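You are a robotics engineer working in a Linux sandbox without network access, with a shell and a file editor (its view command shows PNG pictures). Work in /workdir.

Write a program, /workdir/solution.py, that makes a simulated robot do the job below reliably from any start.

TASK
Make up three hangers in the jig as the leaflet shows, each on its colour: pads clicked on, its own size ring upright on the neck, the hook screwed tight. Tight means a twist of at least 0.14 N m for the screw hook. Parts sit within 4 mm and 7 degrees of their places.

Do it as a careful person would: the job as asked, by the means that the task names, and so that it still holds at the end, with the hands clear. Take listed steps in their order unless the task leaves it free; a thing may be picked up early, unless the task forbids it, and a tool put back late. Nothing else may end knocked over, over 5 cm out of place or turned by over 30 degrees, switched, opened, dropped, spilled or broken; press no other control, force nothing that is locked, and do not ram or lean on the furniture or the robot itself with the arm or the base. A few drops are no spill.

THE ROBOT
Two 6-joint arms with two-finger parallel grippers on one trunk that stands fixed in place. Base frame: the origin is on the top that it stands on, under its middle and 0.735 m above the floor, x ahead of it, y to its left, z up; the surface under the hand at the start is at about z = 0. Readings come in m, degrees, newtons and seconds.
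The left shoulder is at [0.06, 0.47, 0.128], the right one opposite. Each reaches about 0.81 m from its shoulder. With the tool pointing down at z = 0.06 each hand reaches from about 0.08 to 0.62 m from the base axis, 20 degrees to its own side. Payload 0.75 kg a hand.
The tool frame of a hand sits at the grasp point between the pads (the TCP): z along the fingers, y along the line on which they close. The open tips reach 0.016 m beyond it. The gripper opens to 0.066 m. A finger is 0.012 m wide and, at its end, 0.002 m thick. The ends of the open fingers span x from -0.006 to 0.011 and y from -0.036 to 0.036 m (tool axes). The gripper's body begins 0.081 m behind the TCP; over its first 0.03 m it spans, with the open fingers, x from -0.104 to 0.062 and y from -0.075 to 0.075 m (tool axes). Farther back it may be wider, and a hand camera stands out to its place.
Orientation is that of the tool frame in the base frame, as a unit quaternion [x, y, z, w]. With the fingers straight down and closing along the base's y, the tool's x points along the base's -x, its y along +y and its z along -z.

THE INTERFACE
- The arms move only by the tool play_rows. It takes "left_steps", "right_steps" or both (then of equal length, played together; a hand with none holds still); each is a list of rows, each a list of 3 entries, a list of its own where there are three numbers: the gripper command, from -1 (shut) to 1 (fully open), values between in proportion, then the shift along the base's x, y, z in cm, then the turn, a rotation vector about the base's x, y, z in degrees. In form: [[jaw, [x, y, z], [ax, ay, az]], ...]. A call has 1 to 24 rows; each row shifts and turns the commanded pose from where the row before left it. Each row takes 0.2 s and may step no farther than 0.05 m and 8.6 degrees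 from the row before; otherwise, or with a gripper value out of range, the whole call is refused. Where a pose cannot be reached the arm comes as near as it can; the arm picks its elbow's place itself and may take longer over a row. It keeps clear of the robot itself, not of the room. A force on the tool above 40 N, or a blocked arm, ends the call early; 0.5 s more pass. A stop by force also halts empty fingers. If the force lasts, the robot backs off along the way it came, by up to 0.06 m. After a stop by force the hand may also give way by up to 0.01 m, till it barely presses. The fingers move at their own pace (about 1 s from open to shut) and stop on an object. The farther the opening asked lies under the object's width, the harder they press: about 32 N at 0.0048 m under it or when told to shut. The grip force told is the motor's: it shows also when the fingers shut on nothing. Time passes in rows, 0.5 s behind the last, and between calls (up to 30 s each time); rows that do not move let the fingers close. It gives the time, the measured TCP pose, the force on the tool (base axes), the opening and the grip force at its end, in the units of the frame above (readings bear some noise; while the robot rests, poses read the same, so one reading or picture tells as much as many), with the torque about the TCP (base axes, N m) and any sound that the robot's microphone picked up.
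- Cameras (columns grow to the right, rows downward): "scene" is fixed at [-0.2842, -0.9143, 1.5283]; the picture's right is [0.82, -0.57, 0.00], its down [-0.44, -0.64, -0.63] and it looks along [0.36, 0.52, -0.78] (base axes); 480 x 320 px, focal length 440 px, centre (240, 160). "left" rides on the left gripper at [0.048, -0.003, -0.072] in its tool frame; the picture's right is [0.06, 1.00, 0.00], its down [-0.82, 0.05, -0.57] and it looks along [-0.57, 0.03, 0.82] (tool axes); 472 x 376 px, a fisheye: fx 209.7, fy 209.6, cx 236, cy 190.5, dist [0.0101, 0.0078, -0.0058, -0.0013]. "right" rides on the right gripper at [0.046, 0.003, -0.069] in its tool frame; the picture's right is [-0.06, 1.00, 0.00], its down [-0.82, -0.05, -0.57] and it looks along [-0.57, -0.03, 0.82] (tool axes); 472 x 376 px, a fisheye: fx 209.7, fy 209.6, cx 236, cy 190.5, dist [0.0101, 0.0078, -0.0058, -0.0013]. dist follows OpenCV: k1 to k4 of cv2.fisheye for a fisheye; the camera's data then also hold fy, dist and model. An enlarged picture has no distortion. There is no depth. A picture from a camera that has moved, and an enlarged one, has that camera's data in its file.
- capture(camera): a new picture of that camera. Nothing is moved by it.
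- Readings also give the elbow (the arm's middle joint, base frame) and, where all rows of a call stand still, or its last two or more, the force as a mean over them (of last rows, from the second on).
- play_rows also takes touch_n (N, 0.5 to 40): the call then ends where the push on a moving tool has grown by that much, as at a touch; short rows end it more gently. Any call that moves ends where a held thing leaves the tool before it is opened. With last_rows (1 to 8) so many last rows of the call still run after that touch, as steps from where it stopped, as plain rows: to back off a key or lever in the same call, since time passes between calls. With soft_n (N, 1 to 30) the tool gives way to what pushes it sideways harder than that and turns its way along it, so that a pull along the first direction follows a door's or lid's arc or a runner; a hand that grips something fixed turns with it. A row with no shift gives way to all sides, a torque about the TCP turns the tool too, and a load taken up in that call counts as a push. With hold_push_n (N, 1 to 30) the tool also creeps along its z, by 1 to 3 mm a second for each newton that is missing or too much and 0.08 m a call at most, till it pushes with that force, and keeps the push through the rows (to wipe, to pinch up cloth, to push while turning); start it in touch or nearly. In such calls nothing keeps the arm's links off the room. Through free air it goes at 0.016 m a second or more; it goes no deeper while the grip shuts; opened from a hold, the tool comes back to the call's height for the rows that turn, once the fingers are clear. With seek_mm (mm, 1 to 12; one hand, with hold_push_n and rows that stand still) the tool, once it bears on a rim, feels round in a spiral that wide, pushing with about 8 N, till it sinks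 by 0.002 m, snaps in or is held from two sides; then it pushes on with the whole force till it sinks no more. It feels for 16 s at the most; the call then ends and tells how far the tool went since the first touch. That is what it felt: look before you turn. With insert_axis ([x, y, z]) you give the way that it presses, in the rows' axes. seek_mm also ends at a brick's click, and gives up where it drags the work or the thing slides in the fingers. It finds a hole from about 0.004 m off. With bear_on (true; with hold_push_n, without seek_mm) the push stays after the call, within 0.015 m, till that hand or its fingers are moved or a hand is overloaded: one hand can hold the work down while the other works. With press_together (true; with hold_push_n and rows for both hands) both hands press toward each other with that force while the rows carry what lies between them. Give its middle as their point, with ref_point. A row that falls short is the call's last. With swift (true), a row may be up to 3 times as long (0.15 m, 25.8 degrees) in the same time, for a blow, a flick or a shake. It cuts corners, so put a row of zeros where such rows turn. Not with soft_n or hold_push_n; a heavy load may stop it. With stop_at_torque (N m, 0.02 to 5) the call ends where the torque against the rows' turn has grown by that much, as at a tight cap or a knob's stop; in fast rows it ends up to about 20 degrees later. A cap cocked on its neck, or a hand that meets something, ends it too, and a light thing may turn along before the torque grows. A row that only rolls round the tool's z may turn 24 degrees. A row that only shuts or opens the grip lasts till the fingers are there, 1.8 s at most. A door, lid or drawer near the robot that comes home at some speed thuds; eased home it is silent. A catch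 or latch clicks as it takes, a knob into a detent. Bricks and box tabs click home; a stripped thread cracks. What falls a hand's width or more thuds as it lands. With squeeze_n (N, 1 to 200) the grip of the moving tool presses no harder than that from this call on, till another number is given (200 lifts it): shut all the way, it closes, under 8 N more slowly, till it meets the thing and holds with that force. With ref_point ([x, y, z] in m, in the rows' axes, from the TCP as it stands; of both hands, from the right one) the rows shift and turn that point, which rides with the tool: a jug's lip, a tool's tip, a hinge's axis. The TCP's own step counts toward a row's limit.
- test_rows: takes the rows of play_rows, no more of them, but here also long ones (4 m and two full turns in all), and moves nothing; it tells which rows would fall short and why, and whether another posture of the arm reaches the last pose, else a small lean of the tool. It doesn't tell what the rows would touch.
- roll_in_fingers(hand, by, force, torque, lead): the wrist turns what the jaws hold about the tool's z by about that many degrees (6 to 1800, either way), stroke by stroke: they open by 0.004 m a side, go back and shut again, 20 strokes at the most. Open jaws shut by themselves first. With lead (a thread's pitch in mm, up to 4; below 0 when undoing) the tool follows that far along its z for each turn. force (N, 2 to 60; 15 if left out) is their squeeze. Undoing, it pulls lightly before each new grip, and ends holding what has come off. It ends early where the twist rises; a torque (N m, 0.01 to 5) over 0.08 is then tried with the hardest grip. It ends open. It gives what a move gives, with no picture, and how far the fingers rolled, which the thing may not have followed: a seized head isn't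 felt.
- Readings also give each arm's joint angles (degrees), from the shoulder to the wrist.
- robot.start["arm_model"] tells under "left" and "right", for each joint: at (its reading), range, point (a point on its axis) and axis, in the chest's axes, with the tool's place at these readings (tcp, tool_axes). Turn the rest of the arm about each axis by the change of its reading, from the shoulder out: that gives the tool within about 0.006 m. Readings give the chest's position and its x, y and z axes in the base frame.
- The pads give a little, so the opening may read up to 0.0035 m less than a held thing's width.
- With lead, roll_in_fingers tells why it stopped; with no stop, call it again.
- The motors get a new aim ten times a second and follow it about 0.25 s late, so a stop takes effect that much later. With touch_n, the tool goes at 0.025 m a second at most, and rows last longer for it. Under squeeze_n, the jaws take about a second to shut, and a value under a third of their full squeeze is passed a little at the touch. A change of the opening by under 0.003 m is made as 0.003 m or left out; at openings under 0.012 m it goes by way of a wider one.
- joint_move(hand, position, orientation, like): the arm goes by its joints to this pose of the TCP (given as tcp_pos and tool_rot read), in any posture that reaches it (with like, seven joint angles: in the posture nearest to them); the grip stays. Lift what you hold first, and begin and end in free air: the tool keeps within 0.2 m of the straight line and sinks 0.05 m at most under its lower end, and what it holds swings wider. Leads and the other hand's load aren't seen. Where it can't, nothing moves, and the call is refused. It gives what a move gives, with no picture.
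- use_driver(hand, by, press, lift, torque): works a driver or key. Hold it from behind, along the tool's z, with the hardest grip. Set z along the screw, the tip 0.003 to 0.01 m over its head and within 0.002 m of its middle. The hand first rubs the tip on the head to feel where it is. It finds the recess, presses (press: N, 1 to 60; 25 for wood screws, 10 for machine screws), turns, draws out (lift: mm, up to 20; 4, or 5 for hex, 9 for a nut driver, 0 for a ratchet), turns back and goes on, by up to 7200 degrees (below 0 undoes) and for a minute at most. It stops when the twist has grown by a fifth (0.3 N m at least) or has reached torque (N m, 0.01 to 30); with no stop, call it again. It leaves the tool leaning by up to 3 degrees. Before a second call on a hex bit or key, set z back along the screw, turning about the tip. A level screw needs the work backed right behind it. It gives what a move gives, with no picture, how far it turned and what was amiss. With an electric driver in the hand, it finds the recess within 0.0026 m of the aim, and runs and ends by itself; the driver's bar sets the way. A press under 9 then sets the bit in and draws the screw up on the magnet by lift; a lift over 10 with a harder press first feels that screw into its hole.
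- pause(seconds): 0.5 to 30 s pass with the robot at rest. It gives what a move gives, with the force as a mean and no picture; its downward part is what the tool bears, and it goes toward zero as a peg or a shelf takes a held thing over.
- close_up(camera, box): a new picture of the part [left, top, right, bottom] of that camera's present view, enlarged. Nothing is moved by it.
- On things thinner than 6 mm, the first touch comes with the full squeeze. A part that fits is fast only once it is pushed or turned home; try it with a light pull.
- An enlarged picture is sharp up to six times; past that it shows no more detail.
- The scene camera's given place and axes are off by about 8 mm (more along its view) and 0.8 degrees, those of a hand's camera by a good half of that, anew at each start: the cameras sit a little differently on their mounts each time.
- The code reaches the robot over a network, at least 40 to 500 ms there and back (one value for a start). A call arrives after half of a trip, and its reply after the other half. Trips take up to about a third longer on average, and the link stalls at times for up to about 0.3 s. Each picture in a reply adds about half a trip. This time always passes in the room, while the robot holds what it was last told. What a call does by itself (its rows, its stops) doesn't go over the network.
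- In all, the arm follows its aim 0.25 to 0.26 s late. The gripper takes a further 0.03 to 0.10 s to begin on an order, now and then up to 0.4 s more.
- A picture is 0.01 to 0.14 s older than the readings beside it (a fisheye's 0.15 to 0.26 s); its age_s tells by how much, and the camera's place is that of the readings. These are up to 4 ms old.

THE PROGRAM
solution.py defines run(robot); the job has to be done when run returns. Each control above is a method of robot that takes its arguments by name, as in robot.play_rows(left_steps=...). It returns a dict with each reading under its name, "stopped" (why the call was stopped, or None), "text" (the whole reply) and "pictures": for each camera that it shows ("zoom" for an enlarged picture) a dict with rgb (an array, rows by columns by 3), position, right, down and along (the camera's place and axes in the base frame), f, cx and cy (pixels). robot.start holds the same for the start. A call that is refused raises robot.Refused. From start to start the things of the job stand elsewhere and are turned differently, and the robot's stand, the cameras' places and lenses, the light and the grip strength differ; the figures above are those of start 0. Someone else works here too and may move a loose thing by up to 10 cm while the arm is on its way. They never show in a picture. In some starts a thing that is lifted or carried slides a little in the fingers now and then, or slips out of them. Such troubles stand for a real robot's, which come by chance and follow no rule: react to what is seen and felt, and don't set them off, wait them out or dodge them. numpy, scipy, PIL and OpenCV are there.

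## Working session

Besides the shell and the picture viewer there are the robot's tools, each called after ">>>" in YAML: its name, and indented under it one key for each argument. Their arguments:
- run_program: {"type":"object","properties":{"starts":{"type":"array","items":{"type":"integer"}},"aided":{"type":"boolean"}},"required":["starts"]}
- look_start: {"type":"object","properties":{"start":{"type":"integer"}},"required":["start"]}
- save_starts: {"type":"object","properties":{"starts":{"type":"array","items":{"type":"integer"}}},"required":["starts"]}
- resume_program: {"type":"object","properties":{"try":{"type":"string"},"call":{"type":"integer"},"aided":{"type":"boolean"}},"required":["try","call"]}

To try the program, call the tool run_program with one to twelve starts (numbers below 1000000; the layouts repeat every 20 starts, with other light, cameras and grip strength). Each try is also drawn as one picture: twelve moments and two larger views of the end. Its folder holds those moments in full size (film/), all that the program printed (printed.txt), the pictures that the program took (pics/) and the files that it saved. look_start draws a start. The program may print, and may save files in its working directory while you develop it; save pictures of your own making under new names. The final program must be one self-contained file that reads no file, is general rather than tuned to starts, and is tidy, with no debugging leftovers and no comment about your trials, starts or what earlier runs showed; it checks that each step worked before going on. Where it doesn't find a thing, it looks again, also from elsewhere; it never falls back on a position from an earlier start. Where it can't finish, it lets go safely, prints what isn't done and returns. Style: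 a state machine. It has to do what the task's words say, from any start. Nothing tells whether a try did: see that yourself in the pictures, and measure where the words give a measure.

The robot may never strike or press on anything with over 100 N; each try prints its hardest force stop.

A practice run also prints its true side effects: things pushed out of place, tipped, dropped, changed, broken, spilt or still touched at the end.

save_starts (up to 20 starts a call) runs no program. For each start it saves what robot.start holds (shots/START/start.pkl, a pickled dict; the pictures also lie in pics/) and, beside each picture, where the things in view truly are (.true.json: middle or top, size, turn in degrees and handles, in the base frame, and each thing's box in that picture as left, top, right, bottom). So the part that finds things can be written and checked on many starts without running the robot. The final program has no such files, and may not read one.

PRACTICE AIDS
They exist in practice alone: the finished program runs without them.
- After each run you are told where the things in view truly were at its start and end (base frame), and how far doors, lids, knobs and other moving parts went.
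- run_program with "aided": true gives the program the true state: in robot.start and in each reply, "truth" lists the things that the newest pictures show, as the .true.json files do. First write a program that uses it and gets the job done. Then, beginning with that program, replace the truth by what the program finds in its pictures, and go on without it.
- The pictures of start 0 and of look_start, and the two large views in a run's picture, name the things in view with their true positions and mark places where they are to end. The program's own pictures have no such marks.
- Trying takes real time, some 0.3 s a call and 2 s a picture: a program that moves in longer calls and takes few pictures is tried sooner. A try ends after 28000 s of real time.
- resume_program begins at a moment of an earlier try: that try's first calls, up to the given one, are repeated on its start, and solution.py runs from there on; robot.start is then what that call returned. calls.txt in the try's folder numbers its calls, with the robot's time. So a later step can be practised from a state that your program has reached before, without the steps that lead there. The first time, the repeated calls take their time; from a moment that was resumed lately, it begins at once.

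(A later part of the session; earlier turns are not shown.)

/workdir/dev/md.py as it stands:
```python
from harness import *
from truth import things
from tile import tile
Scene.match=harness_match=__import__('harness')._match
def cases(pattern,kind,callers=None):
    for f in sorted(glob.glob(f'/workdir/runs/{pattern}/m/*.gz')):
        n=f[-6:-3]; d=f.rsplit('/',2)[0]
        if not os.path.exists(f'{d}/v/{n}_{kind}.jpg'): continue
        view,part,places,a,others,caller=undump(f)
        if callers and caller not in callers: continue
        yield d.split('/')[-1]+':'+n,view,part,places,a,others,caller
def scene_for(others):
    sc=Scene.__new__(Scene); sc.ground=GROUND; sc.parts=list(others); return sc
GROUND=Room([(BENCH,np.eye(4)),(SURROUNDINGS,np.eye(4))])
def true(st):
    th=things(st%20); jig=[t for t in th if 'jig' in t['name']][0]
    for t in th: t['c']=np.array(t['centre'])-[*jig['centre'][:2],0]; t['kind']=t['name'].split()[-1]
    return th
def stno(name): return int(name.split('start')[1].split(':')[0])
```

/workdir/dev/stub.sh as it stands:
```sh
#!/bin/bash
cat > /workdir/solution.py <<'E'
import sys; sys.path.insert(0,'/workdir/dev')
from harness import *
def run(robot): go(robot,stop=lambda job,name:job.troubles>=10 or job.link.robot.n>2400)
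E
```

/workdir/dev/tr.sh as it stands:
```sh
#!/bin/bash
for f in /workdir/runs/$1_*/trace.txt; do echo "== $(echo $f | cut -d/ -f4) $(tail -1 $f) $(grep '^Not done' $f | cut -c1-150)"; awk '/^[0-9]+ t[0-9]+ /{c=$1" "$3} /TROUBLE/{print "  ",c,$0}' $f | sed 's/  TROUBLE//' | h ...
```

```bash
cd /workdir; dev/stub.sh; cd dev; cat syn.py | head -40; python3 t39.py 0
```

```text
"""synthetic scenes from the true layouts"""
from md import *
import copy
COL={'y':YELLOW,'r':RED,'b':BLUE}
BASE=undump(sorted(glob.glob('/workdir/runs/032_start13/ck/*choose.gz'))[0])
def synth(st,flip=0):
    job=copy.copy(BASE); job.arms=[copy.copy(a) for a in BASE.arms]; job.seats=make_seats(); job.arm=None
    jig=[t for t in things(st) if 'jig' in t['name']][0]['centre']
    for a in job.arms: a.kinematics=Kinematics(pose(SHOULDERS[a.side]-[*jig[:2],0]))
    sc=job.scene=Scene(job.arms)
    for t in true(st):
        k={k.name:k for k in KINDS}.get(t['kind'])
        if not k: continue
        R=turn(Z*t['yaw']); c=t['c'].copy()
        if k is HANGER_KIND: pl=pose((*c[:2],.011),R)
        elif k is HOOK_KIND and t['tilt']<20: pl=pose((*(np.array(min(SOCKETS,key=lambda s:norm(np.array(s)*MM-c[:2])))*MM),SOCKET_TOP*MM),R)
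        else:
            if k is HOOK_KIND: R=R@k.rests[flip][:3,:3]; c=c-R@Z*.0065
            elif t['tilt']>60: R=R@turn(X*90)
            pl=k.settled(pose(c,R)@pose(-k.middle),sc.ground)
        p=Part(k,COL[t['name'][0]] if k in(HANGER_KIND,RING_KIND) else ANY,pl); p.top_known=True; sc.parts.append(p)
    return job
0 0 15 Akr3/1 Rpr0/0 Rpr0/0 Rpr3/1 Rkr0/0
```

>>> run_program:
  starts: [60,61,62,63,66,67,68,71,72,73]

```text
start 60: the program ran to its end; ended at 2292 s after 1372 calls; force stops 0; side effects: none; picture: runs/042_start60/film.png
truly, at the start (base frame, m): yellow hanger middle [0.37, 0.367, 0.055], turned 0.0 degrees; yellow size ring middle [0.404, -0.148, 0.019], turned -45.0 degrees; red hanger middle [0.417, 0.445, 0.055], turned 3.0 degrees; red size ring middle [0.187, -0.049, 0.013], turned -85.0 degrees; blue hanger middle [0.37, 0.305, 0.055], turned 0.0 degrees; blue size ring middle [0.363, -0.339, 0.014], turned -43.0 degrees; screw hook middle [0.514, -0.002, 0.017], turned 138.0 degrees; shoulder pad middle [0.429, -0.205, 0.022], turned 100.0 degrees; shoulder pad middle [0.547, -0.182, 0.017], turned 72.0 degrees; screw hook middle [0.54, -0.325, 0.007], turned -13.0 degrees; shoulder pad middle [0.308, -0.177, 0.022], turned -169.0 degrees; shoulder pad middle [0.224, -0.117, 0.022], turned -175.0 degrees; screw hook middle [0.469, -0.295, 0.018], turned -110.0 degrees; shoulder pad middle [0.245, -0.299, 0.022], turned 39.0 degrees; shoulder pad middle [0.196, 0.014, 0.019], turned 172.0 degrees; hanger jig middle [0.37, 0.09, 0.027], turned -90.0 degrees
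truly, at the end (base frame, m): yellow hanger middle [0.291, 0.09, 0.075], turned -90.0 degrees; yellow size ring middle [0.29, 0.09, 0.111], turned 48.0 degrees; red hanger middle [0.371, 0.092, 0.075], turned 90.0 degrees; red size ring middle [0.371, 0.091, 0.111], turned -22.0 degrees; blue hanger middle [0.451, 0.091, 0.075], turned 90.0 degrees; blue size ring middle [0.451, 0.091, 0.111], turned 118.0 degrees; screw hook middle [0.371, 0.091, 0.15], turned 89.0 degrees; shoulder pad middle [0.45, -0.023, 0.059], turned 90.0 degrees; shoulder pad middle [0.29, -0.024, 0.059], turned 90.0 degrees; screw hook middle [0.291, 0.09, 0.15], turned -138.0 degrees; shoulder pad middle [0.291, 0.204, 0.059], turned 90.0 degrees; shoulder pad middle [0.371, 0.206, 0.059], turned 90.0 degrees; screw hook middle [0.451, 0.091, 0.15], turned 90.0 degrees; shoulder pad middle [0.37, -0.022, 0.059], turned -90.0 degrees; shoulder pad middle [0.451, 0.205, 0.059], turned -90.0 degrees; yellow rain smock middle [0.401, -0.585, 0.034], its own corners (two of the hem, then the upper outer ends) [[0.368, -0.594, 0.006], [0.352, -0.61, 0.007], [0.397, -0.695, 0.005], [0.321, -0.495, 0.005]], the middle of its top edge [0.539, -0.62, 0.005], 25% lying open

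start 61: the program ran to its end; ended at 1939 s after 1085 calls; force stops 0; side effects: none; picture: runs/042_start61/film.png
truly, at the start (base frame, m): yellow hanger middle [0.37, 0.317, 0.055], turned 0.0 degrees; yellow size ring middle [0.41, -0.17, 0.019], turned -126.0 degrees; red hanger middle [0.364, 0.457, 0.051], turned 163.0 degrees; red size ring middle [0.427, -0.371, 0.019], turned -71.0 degrees; blue hanger middle [0.37, 0.255, 0.055], turned 0.0 degrees; blue size ring middle [0.219, -0.064, 0.019], turned 66.0 degrees; screw hook middle [0.211, -0.117, 0.013], turned 31.0 degrees; shoulder pad middle [0.523, -0.111, 0.022], turned -3.0 degrees; shoulder pad middle [0.211, 0.008, 0.022], turned -146.0 degrees; screw hook middle [0.394, -0.221, 0.018], turned 9.0 degrees; shoulder pad middle [0.196, -0.365, 0.017], turned 78.0 degrees; shoulder pad middle [0.219, -0.232, 0.022], turned -127.0 degrees; screw hook middle [0.484, -0.366, 0.013], turned -141.0 degrees; shoulder pad middle [0.35, -0.302, 0.022], turned -40.0 degrees; shoulder pad middle [0.351, -0.378, 0.022], turned 102.0 degrees; hanger jig middle [0.37, 0.04, 0.027], turned -90.0 degrees
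truly, at the end (base frame, m): yellow hanger middle [0.291, 0.04, 0.075], turned -90.0 degrees; yellow size ring middle [0.291, 0.039, 0.111], turned -125.0 degrees; red hanger middle [0.371, 0.041, 0.075], turned -90.0 degrees; red size ring middle [0.371, 0.041, 0.111], turned 113.0 degrees; blue hanger middle [0.451, 0.041, 0.075], turned 90.0 degrees; blue size ring middle [0.451, 0.042, 0.111], turned 37.0 degrees; screw hook middle [0.291, 0.04, 0.15], turned 90.0 degrees; shoulder pad middle [0.371, -0.073, 0.059], turned 90.0 degrees; shoulder pad middle [0.452, 0.155, 0.059], turned -90.0 degrees; screw hook middle [0.451, 0.041, 0.15], turned 88.0 degrees; shoulder pad middle [0.291, -0.074, 0.059], turned -90.0 degrees; shoulder pad middle [0.451, -0.073, 0.059], turned 90.0 degrees; screw hook middle [0.371, 0.041, 0.15], turned 89.0 degrees; shoulder pad middle [0.372, 0.155, 0.059], turned 90.0 degrees; shoulder pad middle [0.292, 0.154, 0.059], turned 90.0 degrees; yellow rain smock middle [0.401, -0.635, 0.034], its own corners (two of the hem, then the upper outer ends) [[0.368, -0.644, 0.006], [0.352, -0.66, 0.007], [0.397, -0.745, 0.005], [0.321, -0.545, 0.005]], the middle of its top edge [0.539, -0.67, 0.005], 25% lying open

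start 62: the program ran to its end; ended at 1430 s after 1029 calls; force stops 0; side effects: none; picture: runs/042_start62/film.png
truly, at the start (base frame, m): yellow hanger middle [0.37, 0.367, 0.055], turned 0.0 degrees; yellow size ring middle [0.267, -0.168, 0.019], turned -102.0 degrees; red hanger middle [0.364, 0.46, 0.055], turned -177.0 degrees; red size ring middle [0.194, -0.227, 0.013], turned 153.0 degrees; blue hanger middle [0.37, 0.305, 0.055], turned 0.0 degrees; blue size ring middle [0.363, -0.121, 0.019], turned 115.0 degrees; screw hook middle [0.496, -0.225, 0.018], turned -93.0 degrees; shoulder pad middle [0.308, -0.296, 0.022], turned 175.0 degrees; shoulder pad middle [0.522, 0.089, 0.022], turned -103.0 degrees; screw hook middle [0.421, -0.267, 0.018], turned -179.0 degrees; shoulder pad middle [0.196, -0.054, 0.019], turned -149.0 degrees; shoulder pad middle [0.299, -0.109, 0.022], turned 51.0 degrees; screw hook middle [0.478, -0.331, 0.012], turned -155.0 degrees; shoulder pad middle [0.216, -0.285, 0.022], turned 107.0 degrees; shoulder pad middle [0.196, -0.164, 0.017], turned 80.0 degrees; hanger jig middle [0.37, 0.09, 0.027], turned -90.0 degrees
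truly, at the end (base frame, m): yellow hanger middle [0.291, 0.091, 0.075], turned -90.0 degrees; yellow size ring middle [0.291, 0.09, 0.111], turned -165.0 degrees; red hanger middle [0.371, 0.091, 0.075], turned -90.0 degrees; red size ring middle [0.371, 0.09, 0.111], turned -11.0 degrees; blue hanger middle [0.451, 0.091, 0.075], turned 90.0 degrees; blue size ring middle [0.451, 0.091, 0.111], turned 73.0 degrees; screw hook middle [0.371, 0.091, 0.15], turned 88.0 degrees; shoulder pad middle [0.45, -0.023, 0.059], turned 90.0 degrees; shoulder pad middle [0.451, 0.205, 0.059], turned 90.0 degrees; screw hook middle [0.291, 0.091, 0.15], turned 90.0 degrees; shoulder pad middle [0.371, 0.205, 0.059], turned -90.0 degrees; shoulder pad middle [0.37, -0.023, 0.059], turned 90.0 degrees; screw hook middle [0.451, 0.091, 0.15], turned 89.0 degrees; shoulder pad middle [0.29, -0.023, 0.059], turned -91.0 degrees; shoulder pad middle [0.291, 0.205, 0.059], turned 90.0 degrees; yellow rain smock middle [0.401, -0.585, 0.034], its own corners (two of the hem, then the upper outer ends) [[0.368, -0.594, 0.006], [0.352, -0.61, 0.007], [0.397, -0.695, 0.005], [0.321, -0.495, 0.005]], the middle of its top edge [0.539, -0.62, 0.005], 25% lying open

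start 63: the program ran to its end; ended at 1558 s after 1096 calls; force stops 0; side effects: none; picture: runs/042_start63/film.png
truly, at the start (base frame, m): yellow hanger middle [0.37, 0.267, 0.055], turned 0.0 degrees; yellow size ring middle [0.353, -0.244, 0.019], turned 82.0 degrees; red hanger middle [0.355, 0.404, 0.051], turned -166.0 degrees; red size ring middle [0.187, -0.002, 0.013], turned -81.0 degrees; blue hanger middle [0.37, 0.205, 0.055], turned 0.0 degrees; blue size ring middle [0.446, -0.209, 0.019], turned -54.0 degrees; screw hook middle [0.233, -0.113, 0.018], turned -25.0 degrees; shoulder pad middle [0.206, -0.217, 0.022], turned 70.0 degrees; shoulder pad middle [0.545, -0.427, 0.017], turned -85.0 degrees; screw hook middle [0.456, -0.33, 0.018], turned -65.0 degrees; shoulder pad middle [0.251, -0.352, 0.022], turned -60.0 degrees; shoulder pad middle [0.396, -0.308, 0.022], turned 21.0 degrees; screw hook middle [0.516, -0.356, 0.018], turned 20.0 degrees; shoulder pad middle [0.252, -0.427, 0.022], turned -145.0 degrees; shoulder pad middle [0.391, -0.397, 0.022], turned 70.0 degrees; hanger jig middle [0.37, -0.01, 0.027], turned -90.0 degrees
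truly, at the end (base frame, m): yellow hanger middle [0.291, -0.009, 0.075], turned -90.0 degrees; yellow size ring middle [0.29, -0.009, 0.111], turned -43.0 degrees; red hanger middle [0.371, -0.01, 0.075], turned -90.0 degrees; red size ring middle [0.37, -0.011, 0.111], turned 140.0 degrees; blue hanger middle [0.451, -0.01, 0.075], turned -90.0 degrees; blue size ring middle [0.45, -0.01, 0.111], turned -114.0 degrees; screw hook middle [0.291, -0.009, 0.15], turned 90.0 degrees; shoulder pad middle [0.45, -0.124, 0.059], turned -90.0 degrees; shoulder pad middle [0.29, -0.123, 0.059], turned 90.0 degrees; screw hook middle [0.371, -0.01, 0.15], turned 89.0 degrees; shoulder pad middle [0.291, 0.105, 0.059], turned 90.0 degrees; shoulder pad middle [0.451, 0.104, 0.059], turned 90.0 degrees; screw hook middle [0.451, -0.01, 0.15], turned 89.0 degrees; shoulder pad middle [0.37, -0.124, 0.059], turned 90.0 degrees; shoulder pad middle [0.371, 0.104, 0.059], turned -90.0 degrees; yellow rain smock middle [0.401, -0.685, 0.034], its own corners (two of the hem, then the upper outer ends) [[0.368, -0.694, 0.006], [0.352, -0.71, 0.007], [0.397, -0.795, 0.005], [0.321, -0.595, 0.005]], the middle of its top edge [0.539, -0.72, 0.005], 25% lying open

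start 66: the program ran to its end; ended at 1847 s after 1145 calls; force stops 0; side effects: none; picture: runs/042_start66/film.png
truly, at the start (base frame, m): yellow hanger middle [0.37, 0.317, 0.055], turned 0.0 degrees; yellow size ring middle [0.507, -0.235, 0.019], turned -30.0 degrees; red hanger middle [0.421, 0.43, 0.055], turned 9.0 degrees; red size ring middle [0.209, -0.093, 0.019], turned 164.0 degrees; blue hanger middle [0.37, 0.255, 0.055], turned 0.0 degrees; blue size ring middle [0.383, -0.146, 0.019], turned 138.0 degrees; screw hook middle [0.19, -0.163, 0.013], turned -114.0 degrees; shoulder pad middle [0.302, -0.267, 0.022], turned -76.0 degrees; shoulder pad middle [0.213, 0.037, 0.022], turned -109.0 degrees; screw hook middle [0.477, -0.374, 0.013], turned 148.0 degrees; shoulder pad middle [0.394, -0.222, 0.022], turned -174.0 degrees; shoulder pad middle [0.359, -0.385, 0.017], turned 178.0 degrees; screw hook middle [0.43, -0.159, 0.018], turned 110.0 degrees; shoulder pad middle [0.239, -0.244, 0.022], turned 39.0 degrees; shoulder pad middle [0.219, -0.387, 0.02], turned -143.0 degrees; hanger jig middle [0.37, 0.04, 0.027], turned -90.0 degrees
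truly, at the end (base frame, m): yellow hanger middle [0.292, 0.041, 0.075], turned -90.0 degrees; yellow size ring middle [0.292, 0.041, 0.111], turned 38.0 degrees; red hanger middle [0.371, 0.041, 0.075], turned 90.0 degrees; red size ring middle [0.371, 0.041, 0.111], turned -142.0 degrees; blue hanger middle [0.451, 0.041, 0.075], turned 90.0 degrees; blue size ring middle [0.45, 0.041, 0.111], turned 50.0 degrees; screw hook middle [0.401, 0.065, 0.038], turned -10.0 degrees; shoulder pad middle [0.292, 0.155, 0.059], turned -90.0 degrees; shoulder pad middle [0.451, 0.155, 0.059], turned 90.0 degrees; screw hook middle [0.451, 0.041, 0.15], turned 88.0 degrees; shoulder pad middle [0.372, 0.155, 0.059], turned -89.0 degrees; shoulder pad middle [0.292, -0.073, 0.059], turned 90.0 degrees; screw hook middle [0.371, 0.041, 0.15], turned 88.0 degrees; shoulder pad middle [0.451, -0.073, 0.059], turned -90.0 degrees; shoulder pad middle [0.371, -0.073, 0.059], turned 90.0 degrees; hanger jig middle [0.371, 0.04, 0.027], turned -90.0 degrees

start 67: the program ran to its end; ended at 2009 s after 1293 calls; force stops 0; side effects: none; picture: runs/042_start67/film.png
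truly, at the start (base frame, m): yellow hanger middle [0.37, 0.267, 0.055], turned 0.0 degrees; yellow size ring middle [0.401, -0.389, 0.019], turned -132.0 degrees; red hanger middle [0.382, 0.401, 0.051], turned 166.0 degrees; red size ring middle [0.206, -0.256, 0.019], turned 67.0 degrees; blue hanger middle [0.37, 0.205, 0.055], turned 0.0 degrees; blue size ring middle [0.427, -0.339, 0.019], turned -108.0 degrees; screw hook middle [0.549, -0.367, 0.012], turned -68.0 degrees; shoulder pad middle [0.212, -0.331, 0.022], turned -5.0 degrees; shoulder pad middle [0.269, -0.292, 0.022], turned -89.0 degrees; screw hook middle [0.314, -0.205, 0.018], turned 131.0 degrees; shoulder pad middle [0.216, -0.143, 0.022], turned -22.0 degrees; shoulder pad middle [0.536, -0.439, 0.017], turned 117.0 degrees; screw hook middle [0.454, -0.191, 0.018], turned -88.0 degrees; shoulder pad middle [0.24, -0.44, 0.017], turned -152.0 degrees; shoulder pad middle [0.414, -0.252, 0.022], turned 159.0 degrees; hanger jig middle [0.37, -0.01, 0.027], turned -90.0 degrees
truly, at the end (base frame, m): yellow hanger middle [0.291, -0.009, 0.075], turned -90.0 degrees; yellow size ring middle [0.291, -0.01, 0.111], turned -6.0 degrees; red hanger middle [0.371, -0.009, 0.075], turned -90.0 degrees; red size ring middle [0.37, -0.009, 0.111], turned -138.0 degrees; blue hanger middle [0.452, -0.001, 0.081], turned 90.0 degrees; blue size ring middle [0.452, -0.003, 0.116], turned -158.0 degrees; screw hook middle [0.452, -0.004, 0.156], turned 88.0 degrees; shoulder pad middle [0.37, -0.123, 0.059], turned -90.0 degrees; shoulder pad middle [0.451, -0.114, 0.06], turned 90.0 degrees; screw hook middle [0.291, -0.009, 0.15], turned 89.0 degrees; shoulder pad middle [0.372, 0.105, 0.059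], turned -90.0 degrees; shoulder pad middle [0.292, 0.105, 0.059], turned -90.0 degrees; screw hook middle [0.371, -0.009, 0.15], turned 88.0 degrees; shoulder pad middle [0.29, -0.123, 0.059], turned -91.0 degrees; shoulder pad middle [0.453, 0.114, 0.07], turned -90.0 degrees; yellow rain smock middle [0.401, -0.685, 0.034], its own corners (two of the hem, then the upper outer ends) [[0.368, -0.694, 0.006], [0.352, -0.71, 0.007], [0.397, -0.795, 0.005], [0.321, -0.595, 0.005]], the middle of its top edge [0.539, -0.72, 0.005], 25% lying open

start 68: the program ran to its end; ended at 1951 s after 1034 calls; force stops 0; side effects: none; picture: runs/042_start68/film.png
truly, at the start (base frame, m): yellow hanger middle [0.37, 0.367, 0.055], turned 0.0 degrees; yellow size ring middle [0.296, -0.327, 0.019], turned -29.0 degrees; red hanger middle [0.37, 0.429, 0.055], turned 0.0 degrees; red size ring middle [0.201, -0.331, 0.014], turned -39.0 degrees; blue hanger middle [0.37, 0.305, 0.055], turned 0.0 degrees; blue size ring middle [0.543, -0.205, 0.014], turned -63.0 degrees; screw hook middle [0.521, 0.055, 0.013], turned -115.0 degrees; shoulder pad middle [0.215, 0.153, 0.022], turned 79.0 degrees; shoulder pad middle [0.358, -0.345, 0.017], turned -146.0 degrees; screw hook middle [0.373, -0.255, 0.018], turned -117.0 degrees; shoulder pad middle [0.434, -0.344, 0.017], turned 168.0 degrees; shoulder pad middle [0.188, -0.015, 0.017], turned 63.0 degrees; screw hook middle [0.506, -0.288, 0.018], turned -45.0 degrees; shoulder pad middle [0.314, -0.262, 0.022], turned -37.0 degrees; shoulder pad middle [0.196, -0.245, 0.018], turned 171.0 degrees; hanger jig middle [0.37, 0.09, 0.027], turned -90.0 degrees
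truly, at the end (base frame, m): yellow hanger middle [0.291, 0.09, 0.075], turned -90.0 degrees; yellow size ring middle [0.29, 0.09, 0.111], turned 126.0 degrees; red hanger middle [0.371, 0.09, 0.075], turned 90.0 degrees; red size ring middle [0.371, 0.09, 0.111], turned 133.0 degrees; blue hanger middle [0.451, 0.091, 0.075], turned 90.0 degrees; blue size ring middle [0.451, 0.091, 0.111], turned -45.0 degrees; screw hook middle [0.451, 0.091, 0.15], turned 86.0 degrees; shoulder pad middle [0.452, 0.205, 0.059], turned -90.0 degrees; shoulder pad middle [0.451, -0.023, 0.059], turned 90.0 degrees; screw hook middle [0.371, 0.09, 0.15], turned 89.0 degrees; shoulder pad middle [0.291, -0.024, 0.059], turned -90.0 degrees; shoulder pad middle [0.372, 0.204, 0.059], turned -90.0 degrees; screw hook middle [0.291, 0.09, 0.15], turned 89.0 degrees; shoulder pad middle [0.292, 0.204, 0.059], turned -90.0 degrees; shoulder pad middle [0.371, -0.024, 0.059], turned 90.0 degrees; yellow rain smock middle [0.401, -0.585, 0.034], its own corners (two of the hem, then the upper outer ends) [[0.368, -0.594, 0.006], [0.352, -0.61, 0.007], [0.397, -0.695, 0.005], [0.321, -0.495, 0.005]], the middle of its top edge [0.539, -0.62, 0.005], 25% lying open

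start 71: the program ran to its end; ended at 2168 s after 1352 calls; force stops 0; side effects: none; picture: runs/042_start71/film.png
truly, at the start (base frame, m): yellow hanger middle [0.37, 0.367, 0.055], turned 0.0 degrees; yellow size ring middle [0.379, -0.248, 0.019], turned -3.0 degrees; red hanger middle [0.447, 0.495, 0.051], turned -145.0 degrees; red size ring middle [0.524, 0.03, 0.019], turned -143.0 degrees; blue hanger middle [0.37, 0.305, 0.055], turned 0.0 degrees; blue size ring middle [0.219, -0.044, 0.019], turned 127.0 degrees; screw hook middle [0.271, -0.282, 0.018], turned 160.0 degrees; shoulder pad middle [0.191, -0.118, 0.017], turned -27.0 degrees; shoulder pad middle [0.437, -0.314, 0.022], turned -63.0 degrees; screw hook middle [0.377, -0.13, 0.018], turned -120.0 degrees; shoulder pad middle [0.28, -0.342, 0.017], turned 149.0 degrees; shoulder pad middle [0.404, -0.199, 0.022], turned -164.0 degrees; screw hook middle [0.295, -0.215, 0.018], turned -153.0 degrees; shoulder pad middle [0.202, -0.189, 0.017], turned -78.0 degrees; shoulder pad middle [0.369, -0.326, 0.022], turned 140.0 degrees; hanger jig middle [0.37, 0.09, 0.027], turned -90.0 degrees
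truly, at the end (base frame, m): yellow hanger middle [0.291, 0.09, 0.075], turned -90.0 degrees; yellow size ring middle [0.29, 0.09, 0.111], turned 10.0 degrees; red hanger middle [0.371, 0.089, 0.075], turned 90.0 degrees; red size ring middle [0.371, 0.089, 0.111], turned -26.0 degrees; blue hanger middle [0.451, 0.091, 0.075], turned 90.0 degrees; blue size ring middle [0.451, 0.09, 0.111], turned 154.0 degrees; screw hook middle [0.291, 0.09, 0.15], turned 88.0 degrees; shoulder pad middle [0.371, 0.203, 0.059], turned -90.0 degrees; shoulder pad middle [0.451, 0.205, 0.059], turned -90.0 degrees; screw hook middle [0.451, 0.091, 0.15], turned 88.0 degrees; shoulder pad middle [0.28, -0.342, 0.017], turned 151.0 degrees; shoulder pad middle [0.37, -0.025, 0.059], turned -90.0 degrees; screw hook middle [0.371, 0.089, 0.15], turned 89.0 degrees; shoulder pad middle [0.45, -0.023, 0.059], turned 90.0 degrees; shoulder pad middle [0.291, 0.204, 0.059], turned -90.0 degrees; yellow rain smock middle [0.401, -0.585, 0.034], its own corners (two of the hem, then the upper outer ends) [[0.368, -0.594, 0.006], [0.352, -0.61, 0.007], [0.397, -0.695, 0.005], [0.321, -0.495, 0.005]], the middle of its top edge [0.539, -0.62, 0.005], 25% lying open

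start 72: the program ran to its end; ended at 1818 s after 1086 calls; force stops 0; side effects: none; picture: runs/042_start72/film.png
truly, at the start (base frame, m): yellow hanger middle [0.37, 0.367, 0.055], turned 0.0 degrees; yellow size ring middle [0.215, -0.06, 0.019], turned -102.0 degrees; red hanger middle [0.377, 0.515, 0.051], turned 125.0 degrees; red size ring middle [0.412, -0.171, 0.019], turned 107.0 degrees; blue hanger middle [0.37, 0.305, 0.055], turned 0.0 degrees; blue size ring middle [0.404, -0.323, 0.019], turned 169.0 degrees; screw hook middle [0.205, -0.153, 0.016], turned -167.0 degrees; shoulder pad middle [0.27, -0.13, 0.022], turned 102.0 degrees; shoulder pad middle [0.323, -0.215, 0.022], turned 98.0 degrees; screw hook middle [0.345, -0.296, 0.018], turned -53.0 degrees; shoulder pad middle [0.428, -0.229, 0.022], turned -142.0 degrees; shoulder pad middle [0.188, 0.022, 0.017], turned -110.0 degrees; screw hook middle [0.547, -0.267, 0.012], turned -67.0 degrees; shoulder pad middle [0.227, -0.294, 0.022], turned -178.0 degrees; shoulder pad middle [0.477, -0.343, 0.017], turned 22.0 degrees; hanger jig middle [0.37, 0.09, 0.027], turned -90.0 degrees
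truly, at the end (base frame, m): yellow hanger middle [0.291, 0.09, 0.075], turned -90.0 degrees; yellow size ring middle [0.291, 0.091, 0.111], turned -130.0 degrees; red hanger middle [0.371, 0.091, 0.075], turned -90.0 degrees; red size ring middle [0.371, 0.09, 0.111], turned -139.0 degrees; blue hanger middle [0.451, 0.091, 0.075], turned 90.0 degrees; blue size ring middle [0.451, 0.091, 0.111], turned -69.0 degrees; screw hook middle [0.451, 0.091, 0.15], turned 87.0 degrees; shoulder pad middle [0.372, 0.205, 0.059], turned 90.0 degrees; shoulder pad middle [0.451, -0.023, 0.059], turned -90.0 degrees; screw hook middle [0.291, 0.09, 0.15], turned 91.0 degrees; shoulder pad middle [0.291, 0.204, 0.059], turned 90.0 degrees; shoulder pad middle [0.452, 0.205, 0.059], turned -90.0 degrees; screw hook middle [0.371, 0.091, 0.15], turned 89.0 degrees; shoulder pad middle [0.371, -0.023, 0.059], turned 90.0 degrees; shoulder pad middle [0.291, -0.024, 0.059], turned -90.0 degrees; yellow rain smock middle [0.401, -0.585, 0.034], its own corners (two of the hem, then the upper outer ends) [[0.368, -0.594, 0.006], [0.352, -0.61, 0.007], [0.397, -0.695, 0.005], [0.321, -0.495, 0.005]], the middle of its top edge [0.539, -0.62, 0.005], 25% lying open

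start 73: the program ran to its end; ended at 1540 s after 1024 calls; force stops 0; side effects: none; picture: runs/042_start73/film.png
truly, at the start (base frame, m): yellow hanger middle [0.37, 0.367, 0.055], turned 0.0 degrees; yellow size ring middle [0.215, -0.044, 0.019], turned 52.0 degrees; red hanger middle [0.459, 0.429, 0.053], turned -173.0 degrees; red size ring middle [0.354, -0.151, 0.019], turned -19.0 degrees; blue hanger middle [0.37, 0.305, 0.055], turned 0.0 degrees; blue size ring middle [0.216, 0.017, 0.019], turned -60.0 degrees; screw hook middle [0.443, -0.145, 0.018], turned -169.0 degrees; shoulder pad middle [0.222, 0.097, 0.022], turned 76.0 degrees; shoulder pad middle [0.247, -0.099, 0.022], turned 170.0 degrees; screw hook middle [0.244, -0.34, 0.011], turned 102.0 degrees; shoulder pad middle [0.495, -0.343, 0.018], turned 137.0 degrees; shoulder pad middle [0.193, -0.207, 0.017], turned -107.0 degrees; screw hook middle [0.541, -0.269, 0.012], turned -32.0 degrees; shoulder pad middle [0.296, -0.179, 0.022], turned 88.0 degrees; shoulder pad middle [0.318, -0.313, 0.022], turned 22.0 degrees; hanger jig middle [0.37, 0.09, 0.027], turned -90.0 degrees
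truly, at the end (base frame, m): yellow hanger middle [0.291, 0.09, 0.075], turned -90.0 degrees; yellow size ring middle [0.29, 0.089, 0.111], turned 97.0 degrees; red hanger middle [0.371, 0.09, 0.075], turned 90.0 degrees; red size ring middle [0.371, 0.089, 0.111], turned 94.0 degrees; blue hanger middle [0.451, 0.091, 0.075], turned 90.0 degrees; blue size ring middle [0.451, 0.09, 0.111], turned -87.0 degrees; screw hook middle [0.451, 0.091, 0.15], turned 88.0 degrees; shoulder pad middle [0.451, 0.205, 0.059], turned -90.0 degrees; shoulder pad middle [0.371, 0.204, 0.059], turned 90.0 degrees; screw hook middle [0.291, 0.09, 0.15], turned 88.0 degrees; shoulder pad middle [0.29, -0.024, 0.059], turned -90.0 degrees; shoulder pad middle [0.291, 0.204, 0.059], turned -90.0 degrees; screw hook middle [0.371, 0.09, 0.15], turned 88.0 degrees; shoulder pad middle [0.371, -0.024, 0.059], turned -90.0 degrees; shoulder pad middle [0.45, -0.023, 0.059], turned -90.0 degrees; yellow rain smock middle [0.401, -0.585, 0.034], its own corners (two of the hem, then the upper outer ends) [[0.368, -0.594, 0.006], [0.352, -0.61, 0.007], [0.397, -0.695, 0.005], [0.321, -0.495, 0.005]], the middle of its top edge [0.539, -0.62, 0.005], 25% lying open
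```

```bash
cd /workdir; dev/tr.sh 042
```

```text
== 042_start60 END t2292 calls 1372 cpu 121 troubles 3 
   1153 choose  there is no way to fetch the hook of the yellow hanger
   1175 carry  the grip does not suit the goal
   1212 insert  the hook is not in the fingers
== 042_start61 END t1939 calls 1085 cpu 62 troubles 2 
   574 grasp  the hook is not in the fingers
   896 grasp  the hook is not in the fingers
== 042_start62 END t1430 calls 1029 cpu 61 troubles 0 
== 042_start63 END t1558 calls 1096 cpu 66 troubles 0 
== 042_start66 END t1844 calls 1145 cpu 111 troubles 10 Not done: hook of the yellow hanger
   639 insert  the hook is not in the fingers
   864 check  the hook of the red hanger is not where it was put
   1089 choose  there is no way to fetch the hook of the yellow hanger
   1097 choose  there is no way to fetch the hook of the yellow hanger
   1105 choose  there is no way to fetch the hook of the yellow hanger
   1113 choose  there is no way to fetch the hook of the yellow hanger
   1121 choose  there is no way to fetch the hook of the yellow hanger
   1129 choose  there is no way to fetch the hook of the yellow hanger
   1137 choose  there is no way to fetch the hook of the yellow hanger
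   1145 choose  there is no way to fetch the hook of the yellow hanger
== 042_start67 END t2009 calls 1293 cpu 83 troubles 6 Not done: hook of the blue hanger
   641 grasp  the hook is not in the fingers
   787 check  the hook of the blue hanger is off by 6.7 mm and 3 degrees
   815 check  the hook of the blue hanger is off by 7.7 mm and 2 degrees
   819 check  the hook of the blue hanger is off by 11.7 mm and 20 degrees
   822 check  the hook of the blue hanger is off by 6.6 mm and 1 degrees
   857 check  the hook of the red hanger is off by 4.9 mm and 22 degrees
== 042_start68 END t1951 calls 1034 cpu 59 troubles 0 
== 042_start71 END t2168 calls 1352 cpu 103 troubles 6 Not done: left pad of the yellow hanger
   321 carry  the arm was stopped on its way
   660 choose  there is no way to fetch the left pad of the yellow hanger
   685 choose  there is no way to fetch the left pad of the yellow hanger
   761 choose  there is no way to fetch the left pad of the yellow hanger
   770 choose  there is no way to fetch the left pad of the yellow hanger
   1198 carry  the arm was stopped on its way
== 042_start72 END t1817 calls 1086 cpu 66 troubles 0 
== 042_start73 END t1540 calls 1024 cpu 61 troubles 0 
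```

```bash
cd /workdir; sed -n '/^6[0-9][0-9] t[0-9]* grasp/,/^86[0-9] t/p' runs/042_start67/trace.txt | grep -v "twist\|bearings" | cut -c1-130 | head -120
```

```text
641 t885 grasp
    ! 646 stopped in row 4 (right hand): the held thing left the tool; the commanded pose is now the measured one
  TROUBLE the hook is not in the fingers
grasp: the hook is not in the fingers
646 t894 recover
647 t896 survey
    v148 hook ok 0.69/313 at [ 192.6 -356.7   11.1] tilt 87 moved 5.0/6
654 t902 choose
654 t902 make_room
654 t902 choose
  > hook of the blue hanger right cost 5.7 final from [ 193. -357.   11.] lean 32 cpu 0
654 t902 approach
    v149 hook ok 0.73/295 at [ 192.1 -357.6   11.1] tilt 87 moved 1.0/0
659 t910 grasp
    v150 hook ok 0.79/188 at [ 191.7 -356.4   44. ] tilt 87 moved 1.1/2
665 t918 carry
669 t928 insert
    v151 hook ok 0.59/191 at [ 79.1   3.3 178.4] tilt 0 moved 0.7/1
    v152 hook ok 0.64/187 at [ 79.8   3.2 178.3] tilt 2 moved 2.0/2
    v153 follow True [80.1  1.5 31. ] lean 0.1 0.83
    peck [ 0.9 -0.5  6.4] [0.6, 2.1, 4.9] 0.0181
    v154 hook ok 0.65/175 at [ 80.8   0.9 149.7] tilt 1 moved 0.5/1
    peck [ 0.4 -0.5  6.5] [0.6, 2.1, 4.9] 0.0181
676 t936 check
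    v155 follow True [80.  1. 31.] lean 0.0 0.82
    v156 hook ok 0.50/286 at [ 78.8   1.2 149.5] tilt 1 moved 1.6/3
678 t936 screw
    v157 follow True [80.9  0.7 31. ] lean 0.2 0.76
    ! 763 stopped in row 10 (right hand): the torque grew by the amount asked; the commanded pose is now the measured one
771 t1141 check
    v158 follow True [84.3  6.6 37.3] lean 2.1 0.82
    v159 hook ok 0.46/301 at [ 84.8   5.4 148.6] tilt 4 moved 6.2/41
773 t1141 straighten
    v160 follow True [81.7 -3.8 37. ] lean 2.4 0.83
787 t1168 check
    v161 follow True [80.   0.7 31. ] lean 0.2 0.56
    v162 hook NO 0.00/0 at [ 80.3  -4.5 142.2] tilt 2 moved 0.0/0
    v163 follow True [80.5  8.4 37.5] lean 2.6 0.89
    v164 hook NO 0.34/313 at [ 79.6   2.6 148.6] tilt 3 moved 3.2/35
    v165 follow True [81.5  1.  31. ] lean 0.4 0.59
    v166 hook ok 0.46/273 at [ 80.6   3.8 148.1] tilt 3 moved 11.9/35
  TROUBLE the hook of the blue hanger is off by 6.7 mm and 3 degrees
check: the hook of the blue hanger is off by 6.7 mm and 3 degrees
801 t1185 recover
802 t1188 choose
802 t1188 check
    v167 follow True [80.1  5.3 36.9] lean 2.5 0.65
    v168 hook ok 0.43/251 at [ 79.9   4.9 149.3] tilt 3 moved 5.2/3
804 t1188 straighten
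    v169 follow True [80.4  0.5 31. ] lean 0.3 0.59
815 t1206 check
    v170 follow True [80.9  0.3 31. ] lean 0.5 0.52
    v171 hook ok 0.60/208 at [ 80.5   7.3 145.9] tilt 1 moved 3.8/178
  TROUBLE the hook of the blue hanger is off by 7.7 mm and 2 degrees
check: the hook of the blue hanger is off by 7.7 mm and 2 degrees
817 t1206 recover
819 t1211 choose
819 t1211 check
    v172 follow True [81.   0.2 31. ] lean 0.3 0.61
    v173 hook ok 0.66/209 at [ 80.1  17.7 148.7] tilt 20 moved 4.8/179
  TROUBLE the hook of the blue hanger is off by 11.7 mm and 20 degrees
check: the hook of the blue hanger is off by 11.7 mm and 20 degrees
821 t1211 recover
822 t1214 choose
822 t1214 check
    v174 follow False [81.   0.2 31. ] lean 0.3 0.61
    v175 hook ok 0.69/210 at [ 80.8   4.1 148.7] tilt 1 moved 6.1/19
  TROUBLE the hook of the blue hanger is off by 6.6 mm and 1 degrees
check: the hook of the blue hanger is off by 6.6 mm and 1 degrees
824 t1214 recover
825 t1217 choose
  > hook of the red hanger right cost 7.5 final from [  90. -180.   18.] lean 43 cpu 0
825 t1217 approach
    v176 hook ok 0.51/280 at [  90.7 -179.8   18.3] tilt 97 moved 0.6/1
834 t1232 grasp
    v177 hook ok 0.60/235 at [  90.1 -179.5   53.8] tilt 96 moved 0.6/1
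840 t1240 carry
844 t1250 insert
    v178 hook NO 0.34/234 at [  0.9   1.4 180.2] tilt 1 moved 1.3/1
    v179 hook NO 0.35/236 at [  1.9   1.7 179.3] tilt 3 moved 1.2/2
    v180 follow True [-0.1  0.3 31. ] lean 0.0 0.65
    peck [ 0.7  1.4 11.9] [-0.8, 0.2, 7.9] 0.0184
    v181 hook NO 0.31/244 at [ -1.7   0.8 178.5] tilt 4 moved 1.8/5
    v182 hook NO 0.38/236 at [ -0.3   1.4 177.9] tilt 2 moved 1.2/2
    v183 follow True [-0.3  0.2 31. ] lean 0.1 0.58
    peck [1.3 0.1 7.8] [1.1, 4.2, 4.7] 0.0184
    v184 hook NO 0.18/237 at [  2.5   0.4 151.3] tilt 3 moved 2.9/5
    v185 hook NO 0.27/229 at [  4.   -0.  151.3] tilt 3 moved 2.3/5
    peck [1.3 0.1 7.8] [1.1, 4.2, 4.7] 0.0184
857 t1266 check
    v186 follow True [-0.3  0.1 31. ] lean 0.1 0.51
    v187 hook ok 0.43/267 at [  6.2   7.1 146.1] tilt 22 moved 1.8/23
  TROUBLE the hook of the red hanger is off by 4.9 mm and 22 degrees
check: the hook of the red hanger is off by 4.9 mm and 22 degrees
859 t1266 recover
861 t1271 choose
```

```bash
cd /workdir; grep -n "TROUBLE\|  > \|stopped" runs/042_start71/trace.txt | cut -c1-170; sed -n '/^3[12][0-9] t[0-9]* grasp/,/^34[0-9] t/p' runs/042_start71/trace.txt | cut -c1-200 | head -30
```

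```text
35:  > aside ring left cost 2.0 rest [-222.    0.    0.] [0 0 0] from [154. -60.  18.] lean 30 cpu 1
46:  > blue hanger left cost 0.6 final from [  0. 215.  44.] lean 10 cpu 0
60:  > red hanger left cost 0.4 final from [ 76. 406.  40.] lean 3 cpu 0
74:  > yellow hanger left cost 0.4 final from [  0. 277.  43.] lean 1 cpu 0
88:  > left pad of the blue hanger left cost 3.6 final from [-166. -278.   21.] lean 43 cpu 0
98:  > left pad of the blue hanger left cost 3.4 final from [-167. -278.   17.] lean 42 cpu 0
104:  > left pad of the blue hanger right cost 4.8 rest [-222.  -90.    0.] [ 0  0 30] from [  67. -405.   21.] lean 0 cpu 1
113:  > left pad of the blue hanger left cost 0.4 final from [-222.  -90.   10.] lean 0 cpu 0
142:  > right pad of the red hanger right cost 4.8 rest [-222.  -90.    0.] [ 0  0 30] from [  34. -289.   21.] lean 0 cpu 1
149:    ! 323 heard: thud stopped in row 17 (right hand): the held thing left the tool; the commanded pose is now the measured one
150:  TROUBLE the arm was stopped on its way
151:carry: the arm was stopped on its way
161:  > right pad of the red hanger right cost 6.6 rest [-222.   90.    0.] [ 0  0 90] from [-179. -208.   17.] lean 15 cpu 0
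172:  > right pad of the red hanger left cost 0.5 final from [-222.   90.   10.] lean 0 cpu 0
198:  > right pad of the yellow hanger right cost 5.7 rest [-222. -200.    0.] [ 0  0 90] from [  -1. -416.   21.] lean 0 cpu 1
209:  > right pad of the yellow hanger left cost 1.2 final from [-222. -200.   10.] lean 20 cpu 0
237:  > right pad of the blue hanger right cost 3.5 final from [-168. -278.   16.] lean 40 cpu 0
242:  > right pad of the blue hanger right cost 3.9 final from [-168. -278.   17.] lean 34 cpu 0
269:  > left pad of the red hanger right cost 23.5 rest [-226.3 -202.5    8.2] [ 18  31 117] from [-172.  -48.   22.] lean 46 cpu 0
279:  > left pad of the red hanger right cost 0.7 final from [-222. -200.   10.] lean 10 cpu 0
288:  > left pad of the red hanger right cost 27.7 rest [-185.7 -240.    17. ] [69 69 69] from [-202. -185.   11.] lean 48 cpu 1
297:  > left pad of the red hanger right cost 16.4 rest [-222.   -85.     8.2] [30  0  0] from [-176. -240.   17.] lean 45 cpu 0
305:  > left pad of the red hanger right cost 18.6 rest [-222.   -95.     8.2] [  0  47 174] from [-174. -237.   17.] lean 33 cpu 0
309:  > left pad of the red hanger right cost 11.1 rest [-222. -200.    0.] [ 0  0 60] from [-172. -237.   30.] lean 39 cpu 1
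317:  > left pad of the red hanger right cost 16.7 rest [-222.   -95.     8.2] [  0  47 174] from [-175. -238.   16.] lean 35 cpu 0
326:  > left pad of the red hanger right cost 0.7 final from [-222.  -90.   10.] lean 10 cpu 0
353:  TROUBLE there is no way to fetch the left pad of the yellow hanger
363:  > left pad of the yellow hanger left cost 26.8 rest [-185.7   90.    17. ] [69 69 69] from [-40. 143.  53.] lean 28 cpu 1
371:  TROUBLE there is no way to fetch the left pad of the yellow hanger
379:  > left pad of the yellow hanger left cost 25.7 rest [-185.7   90.    17. ] [69 69 69] from [-40. 143.  51.] lean 14 cpu 1
388:  > left pad of the yellow hanger left cost 25.7 rest [-185.7   90.    17. ] [69 69 69] from [-41. 142.  54.] lean 15 cpu 1
397:  > left pad of the yellow hanger left cost 33.4 rest [-185.7   90.    17. ] [69 69 69] from [-39. 142.  54.] lean 58 cpu 1
406:  > left pad of the yellow hanger left cost 25.7 rest [-185.7   90.    17. ] [69 69 69] from [-39. 143.  51.] lean 14 cpu 1
415:  > left pad of the yellow hanger left cost 33.4 rest [-185.7   90.    17. ] [69 69 69] from [-40. 142.  53.] lean 58 cpu 1
423:  TROUBLE there is no way to fetch the left pad of the yellow hanger
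432:  TROUBLE there is no way to fetch the left pad of the yellow hanger
441:  > left pad of the yellow hanger left cost 26.8 rest [-185.7   90.    17. ] [69 69 69] from [-41. 142.  53.] lean 30 cpu 1
452:  > left pad of the yellow hanger left cost 25.6 rest [-185.7   90.    17. ] [69 69 69] from [-40. 143.  54.] lean 13 cpu 1
463:  > ring of the blue hanger left cost 0.8 final from [-151. -134.   18.] lean 15 cpu 0
468:  > ring of the blue hanger left cost 0.8 final from [-151. -134.   18.] lean 15 cpu 0
489:  > ring of the red hanger left cost 0.4 final from [-222.    0.    7.] lean 0 cpu 0
506:  > ring of the yellow hanger right cost 1.9 final from [   9. -339.   18.] lean 30 cpu 0
522:  > hook of the blue hanger right cost 9.8 rest [-201.5  -11.9   13.2] [ 57 -99 -85] from [  13. -223.   18.] lean 10 cpu 2
531:  > hook of the blue hanger left cost 4.6 final from [-222.    0.    9.] lean 44 cpu 0
535:  > hook of the blue hanger left cost 5.1 final from [-223.   -2.    7.] lean 42 cpu 0
563:    ! 1036 stopped in row 10 (left hand): the torque grew by the amount asked; the commanded pose is now the measured one
564:    ! 1040 stopped in row 1 (left hand): the held thing left the tool; the commanded pose is now the measured one
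572:  > hook of the red hanger right cost 5.5 final from [ -73. -311.   18.] lean 33 cpu 0
603:    ! 1171 stopped in row 10 (left hand): the torque grew by the amount asked; the commanded pose is now the measured one
609:  > hook of the yellow hanger right cost 7.0 final from [-102. -378.   18.] lean 53 cpu 0
615:    ! 1200 stopped in row 7 (right hand): the held thing left the tool; the commanded pose is now the measured one
616:  TROUBLE the arm was stopped on its way
617:carry: the arm was stopped on its way
624:  > hook of the yellow hanger right cost 6.6 final from [ -81. -358.   18.] lean 52 cpu 0
652:    ! 1321 stopped in row 10 (left hand): the torque grew by the amount asked; the commanded pose is now the measured one
315 t462 grasp
    v64 pad ok 0.76/87 at [  34.4 -289.2   56.5] tilt 0 moved 0.6/1
    v65 pad ok 0.76/87 at [  34.4 -289.2   56.5] tilt 0 moved 0.6/1
321 t470 carry
    ! 323 heard: thud stopped in row 17 (right hand): the held thing left the tool; the commanded pose is now the measured one
  TROUBLE the arm was stopped on its way
carry: the arm was stopped on its way
323 t476 recover
324 t477 survey
    v66 pad NO 0.30/208 at [-177.   -49.5   31.6] tilt 153 moved 34.4/178
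    v67 pad NO 0.33/209 at [-176.8  -49.4   30.8] tilt 152 moved 33.7/178
    v68 pad NO 0.10/215 at [-183.4    6.3   11. ] tilt 176 moved 21.4/176
    v69 pad ok 0.69/200 at [-171.8  -48.1   22.4] tilt 111 moved 20.7/136
340 t490 choose
```

```bash
cd /workdir; ls; wc -l src/*; ls runs | tail -15; df -h /workdir | tail -1
```

```text
dev
old
pics
runs
shots
solution.py
src
start0
view
      0 src/__pycache__
    212 src/a_geometry.py
    217 src/b_vision.py
     72 src/c_models.py
     97 src/d_parts.py
    203 src/e_kinematics.py
    345 src/f_arm.py
     93 src/g_setup.py
     99 src/h_kinds.py
    302 src/i_find.py
    135 src/j_plan.py
    607 src/k_job.py
   2382 total
037_start50
038_start50
039_start50
040_start50
041_start60
042_start60
042_start61
042_start62
042_start63
042_start66
042_start67
042_start68
042_start71
042_start72
042_start73
/dev/vda        252G   19G   63G  23% /wc: src/__pycache__: Is a directory
```

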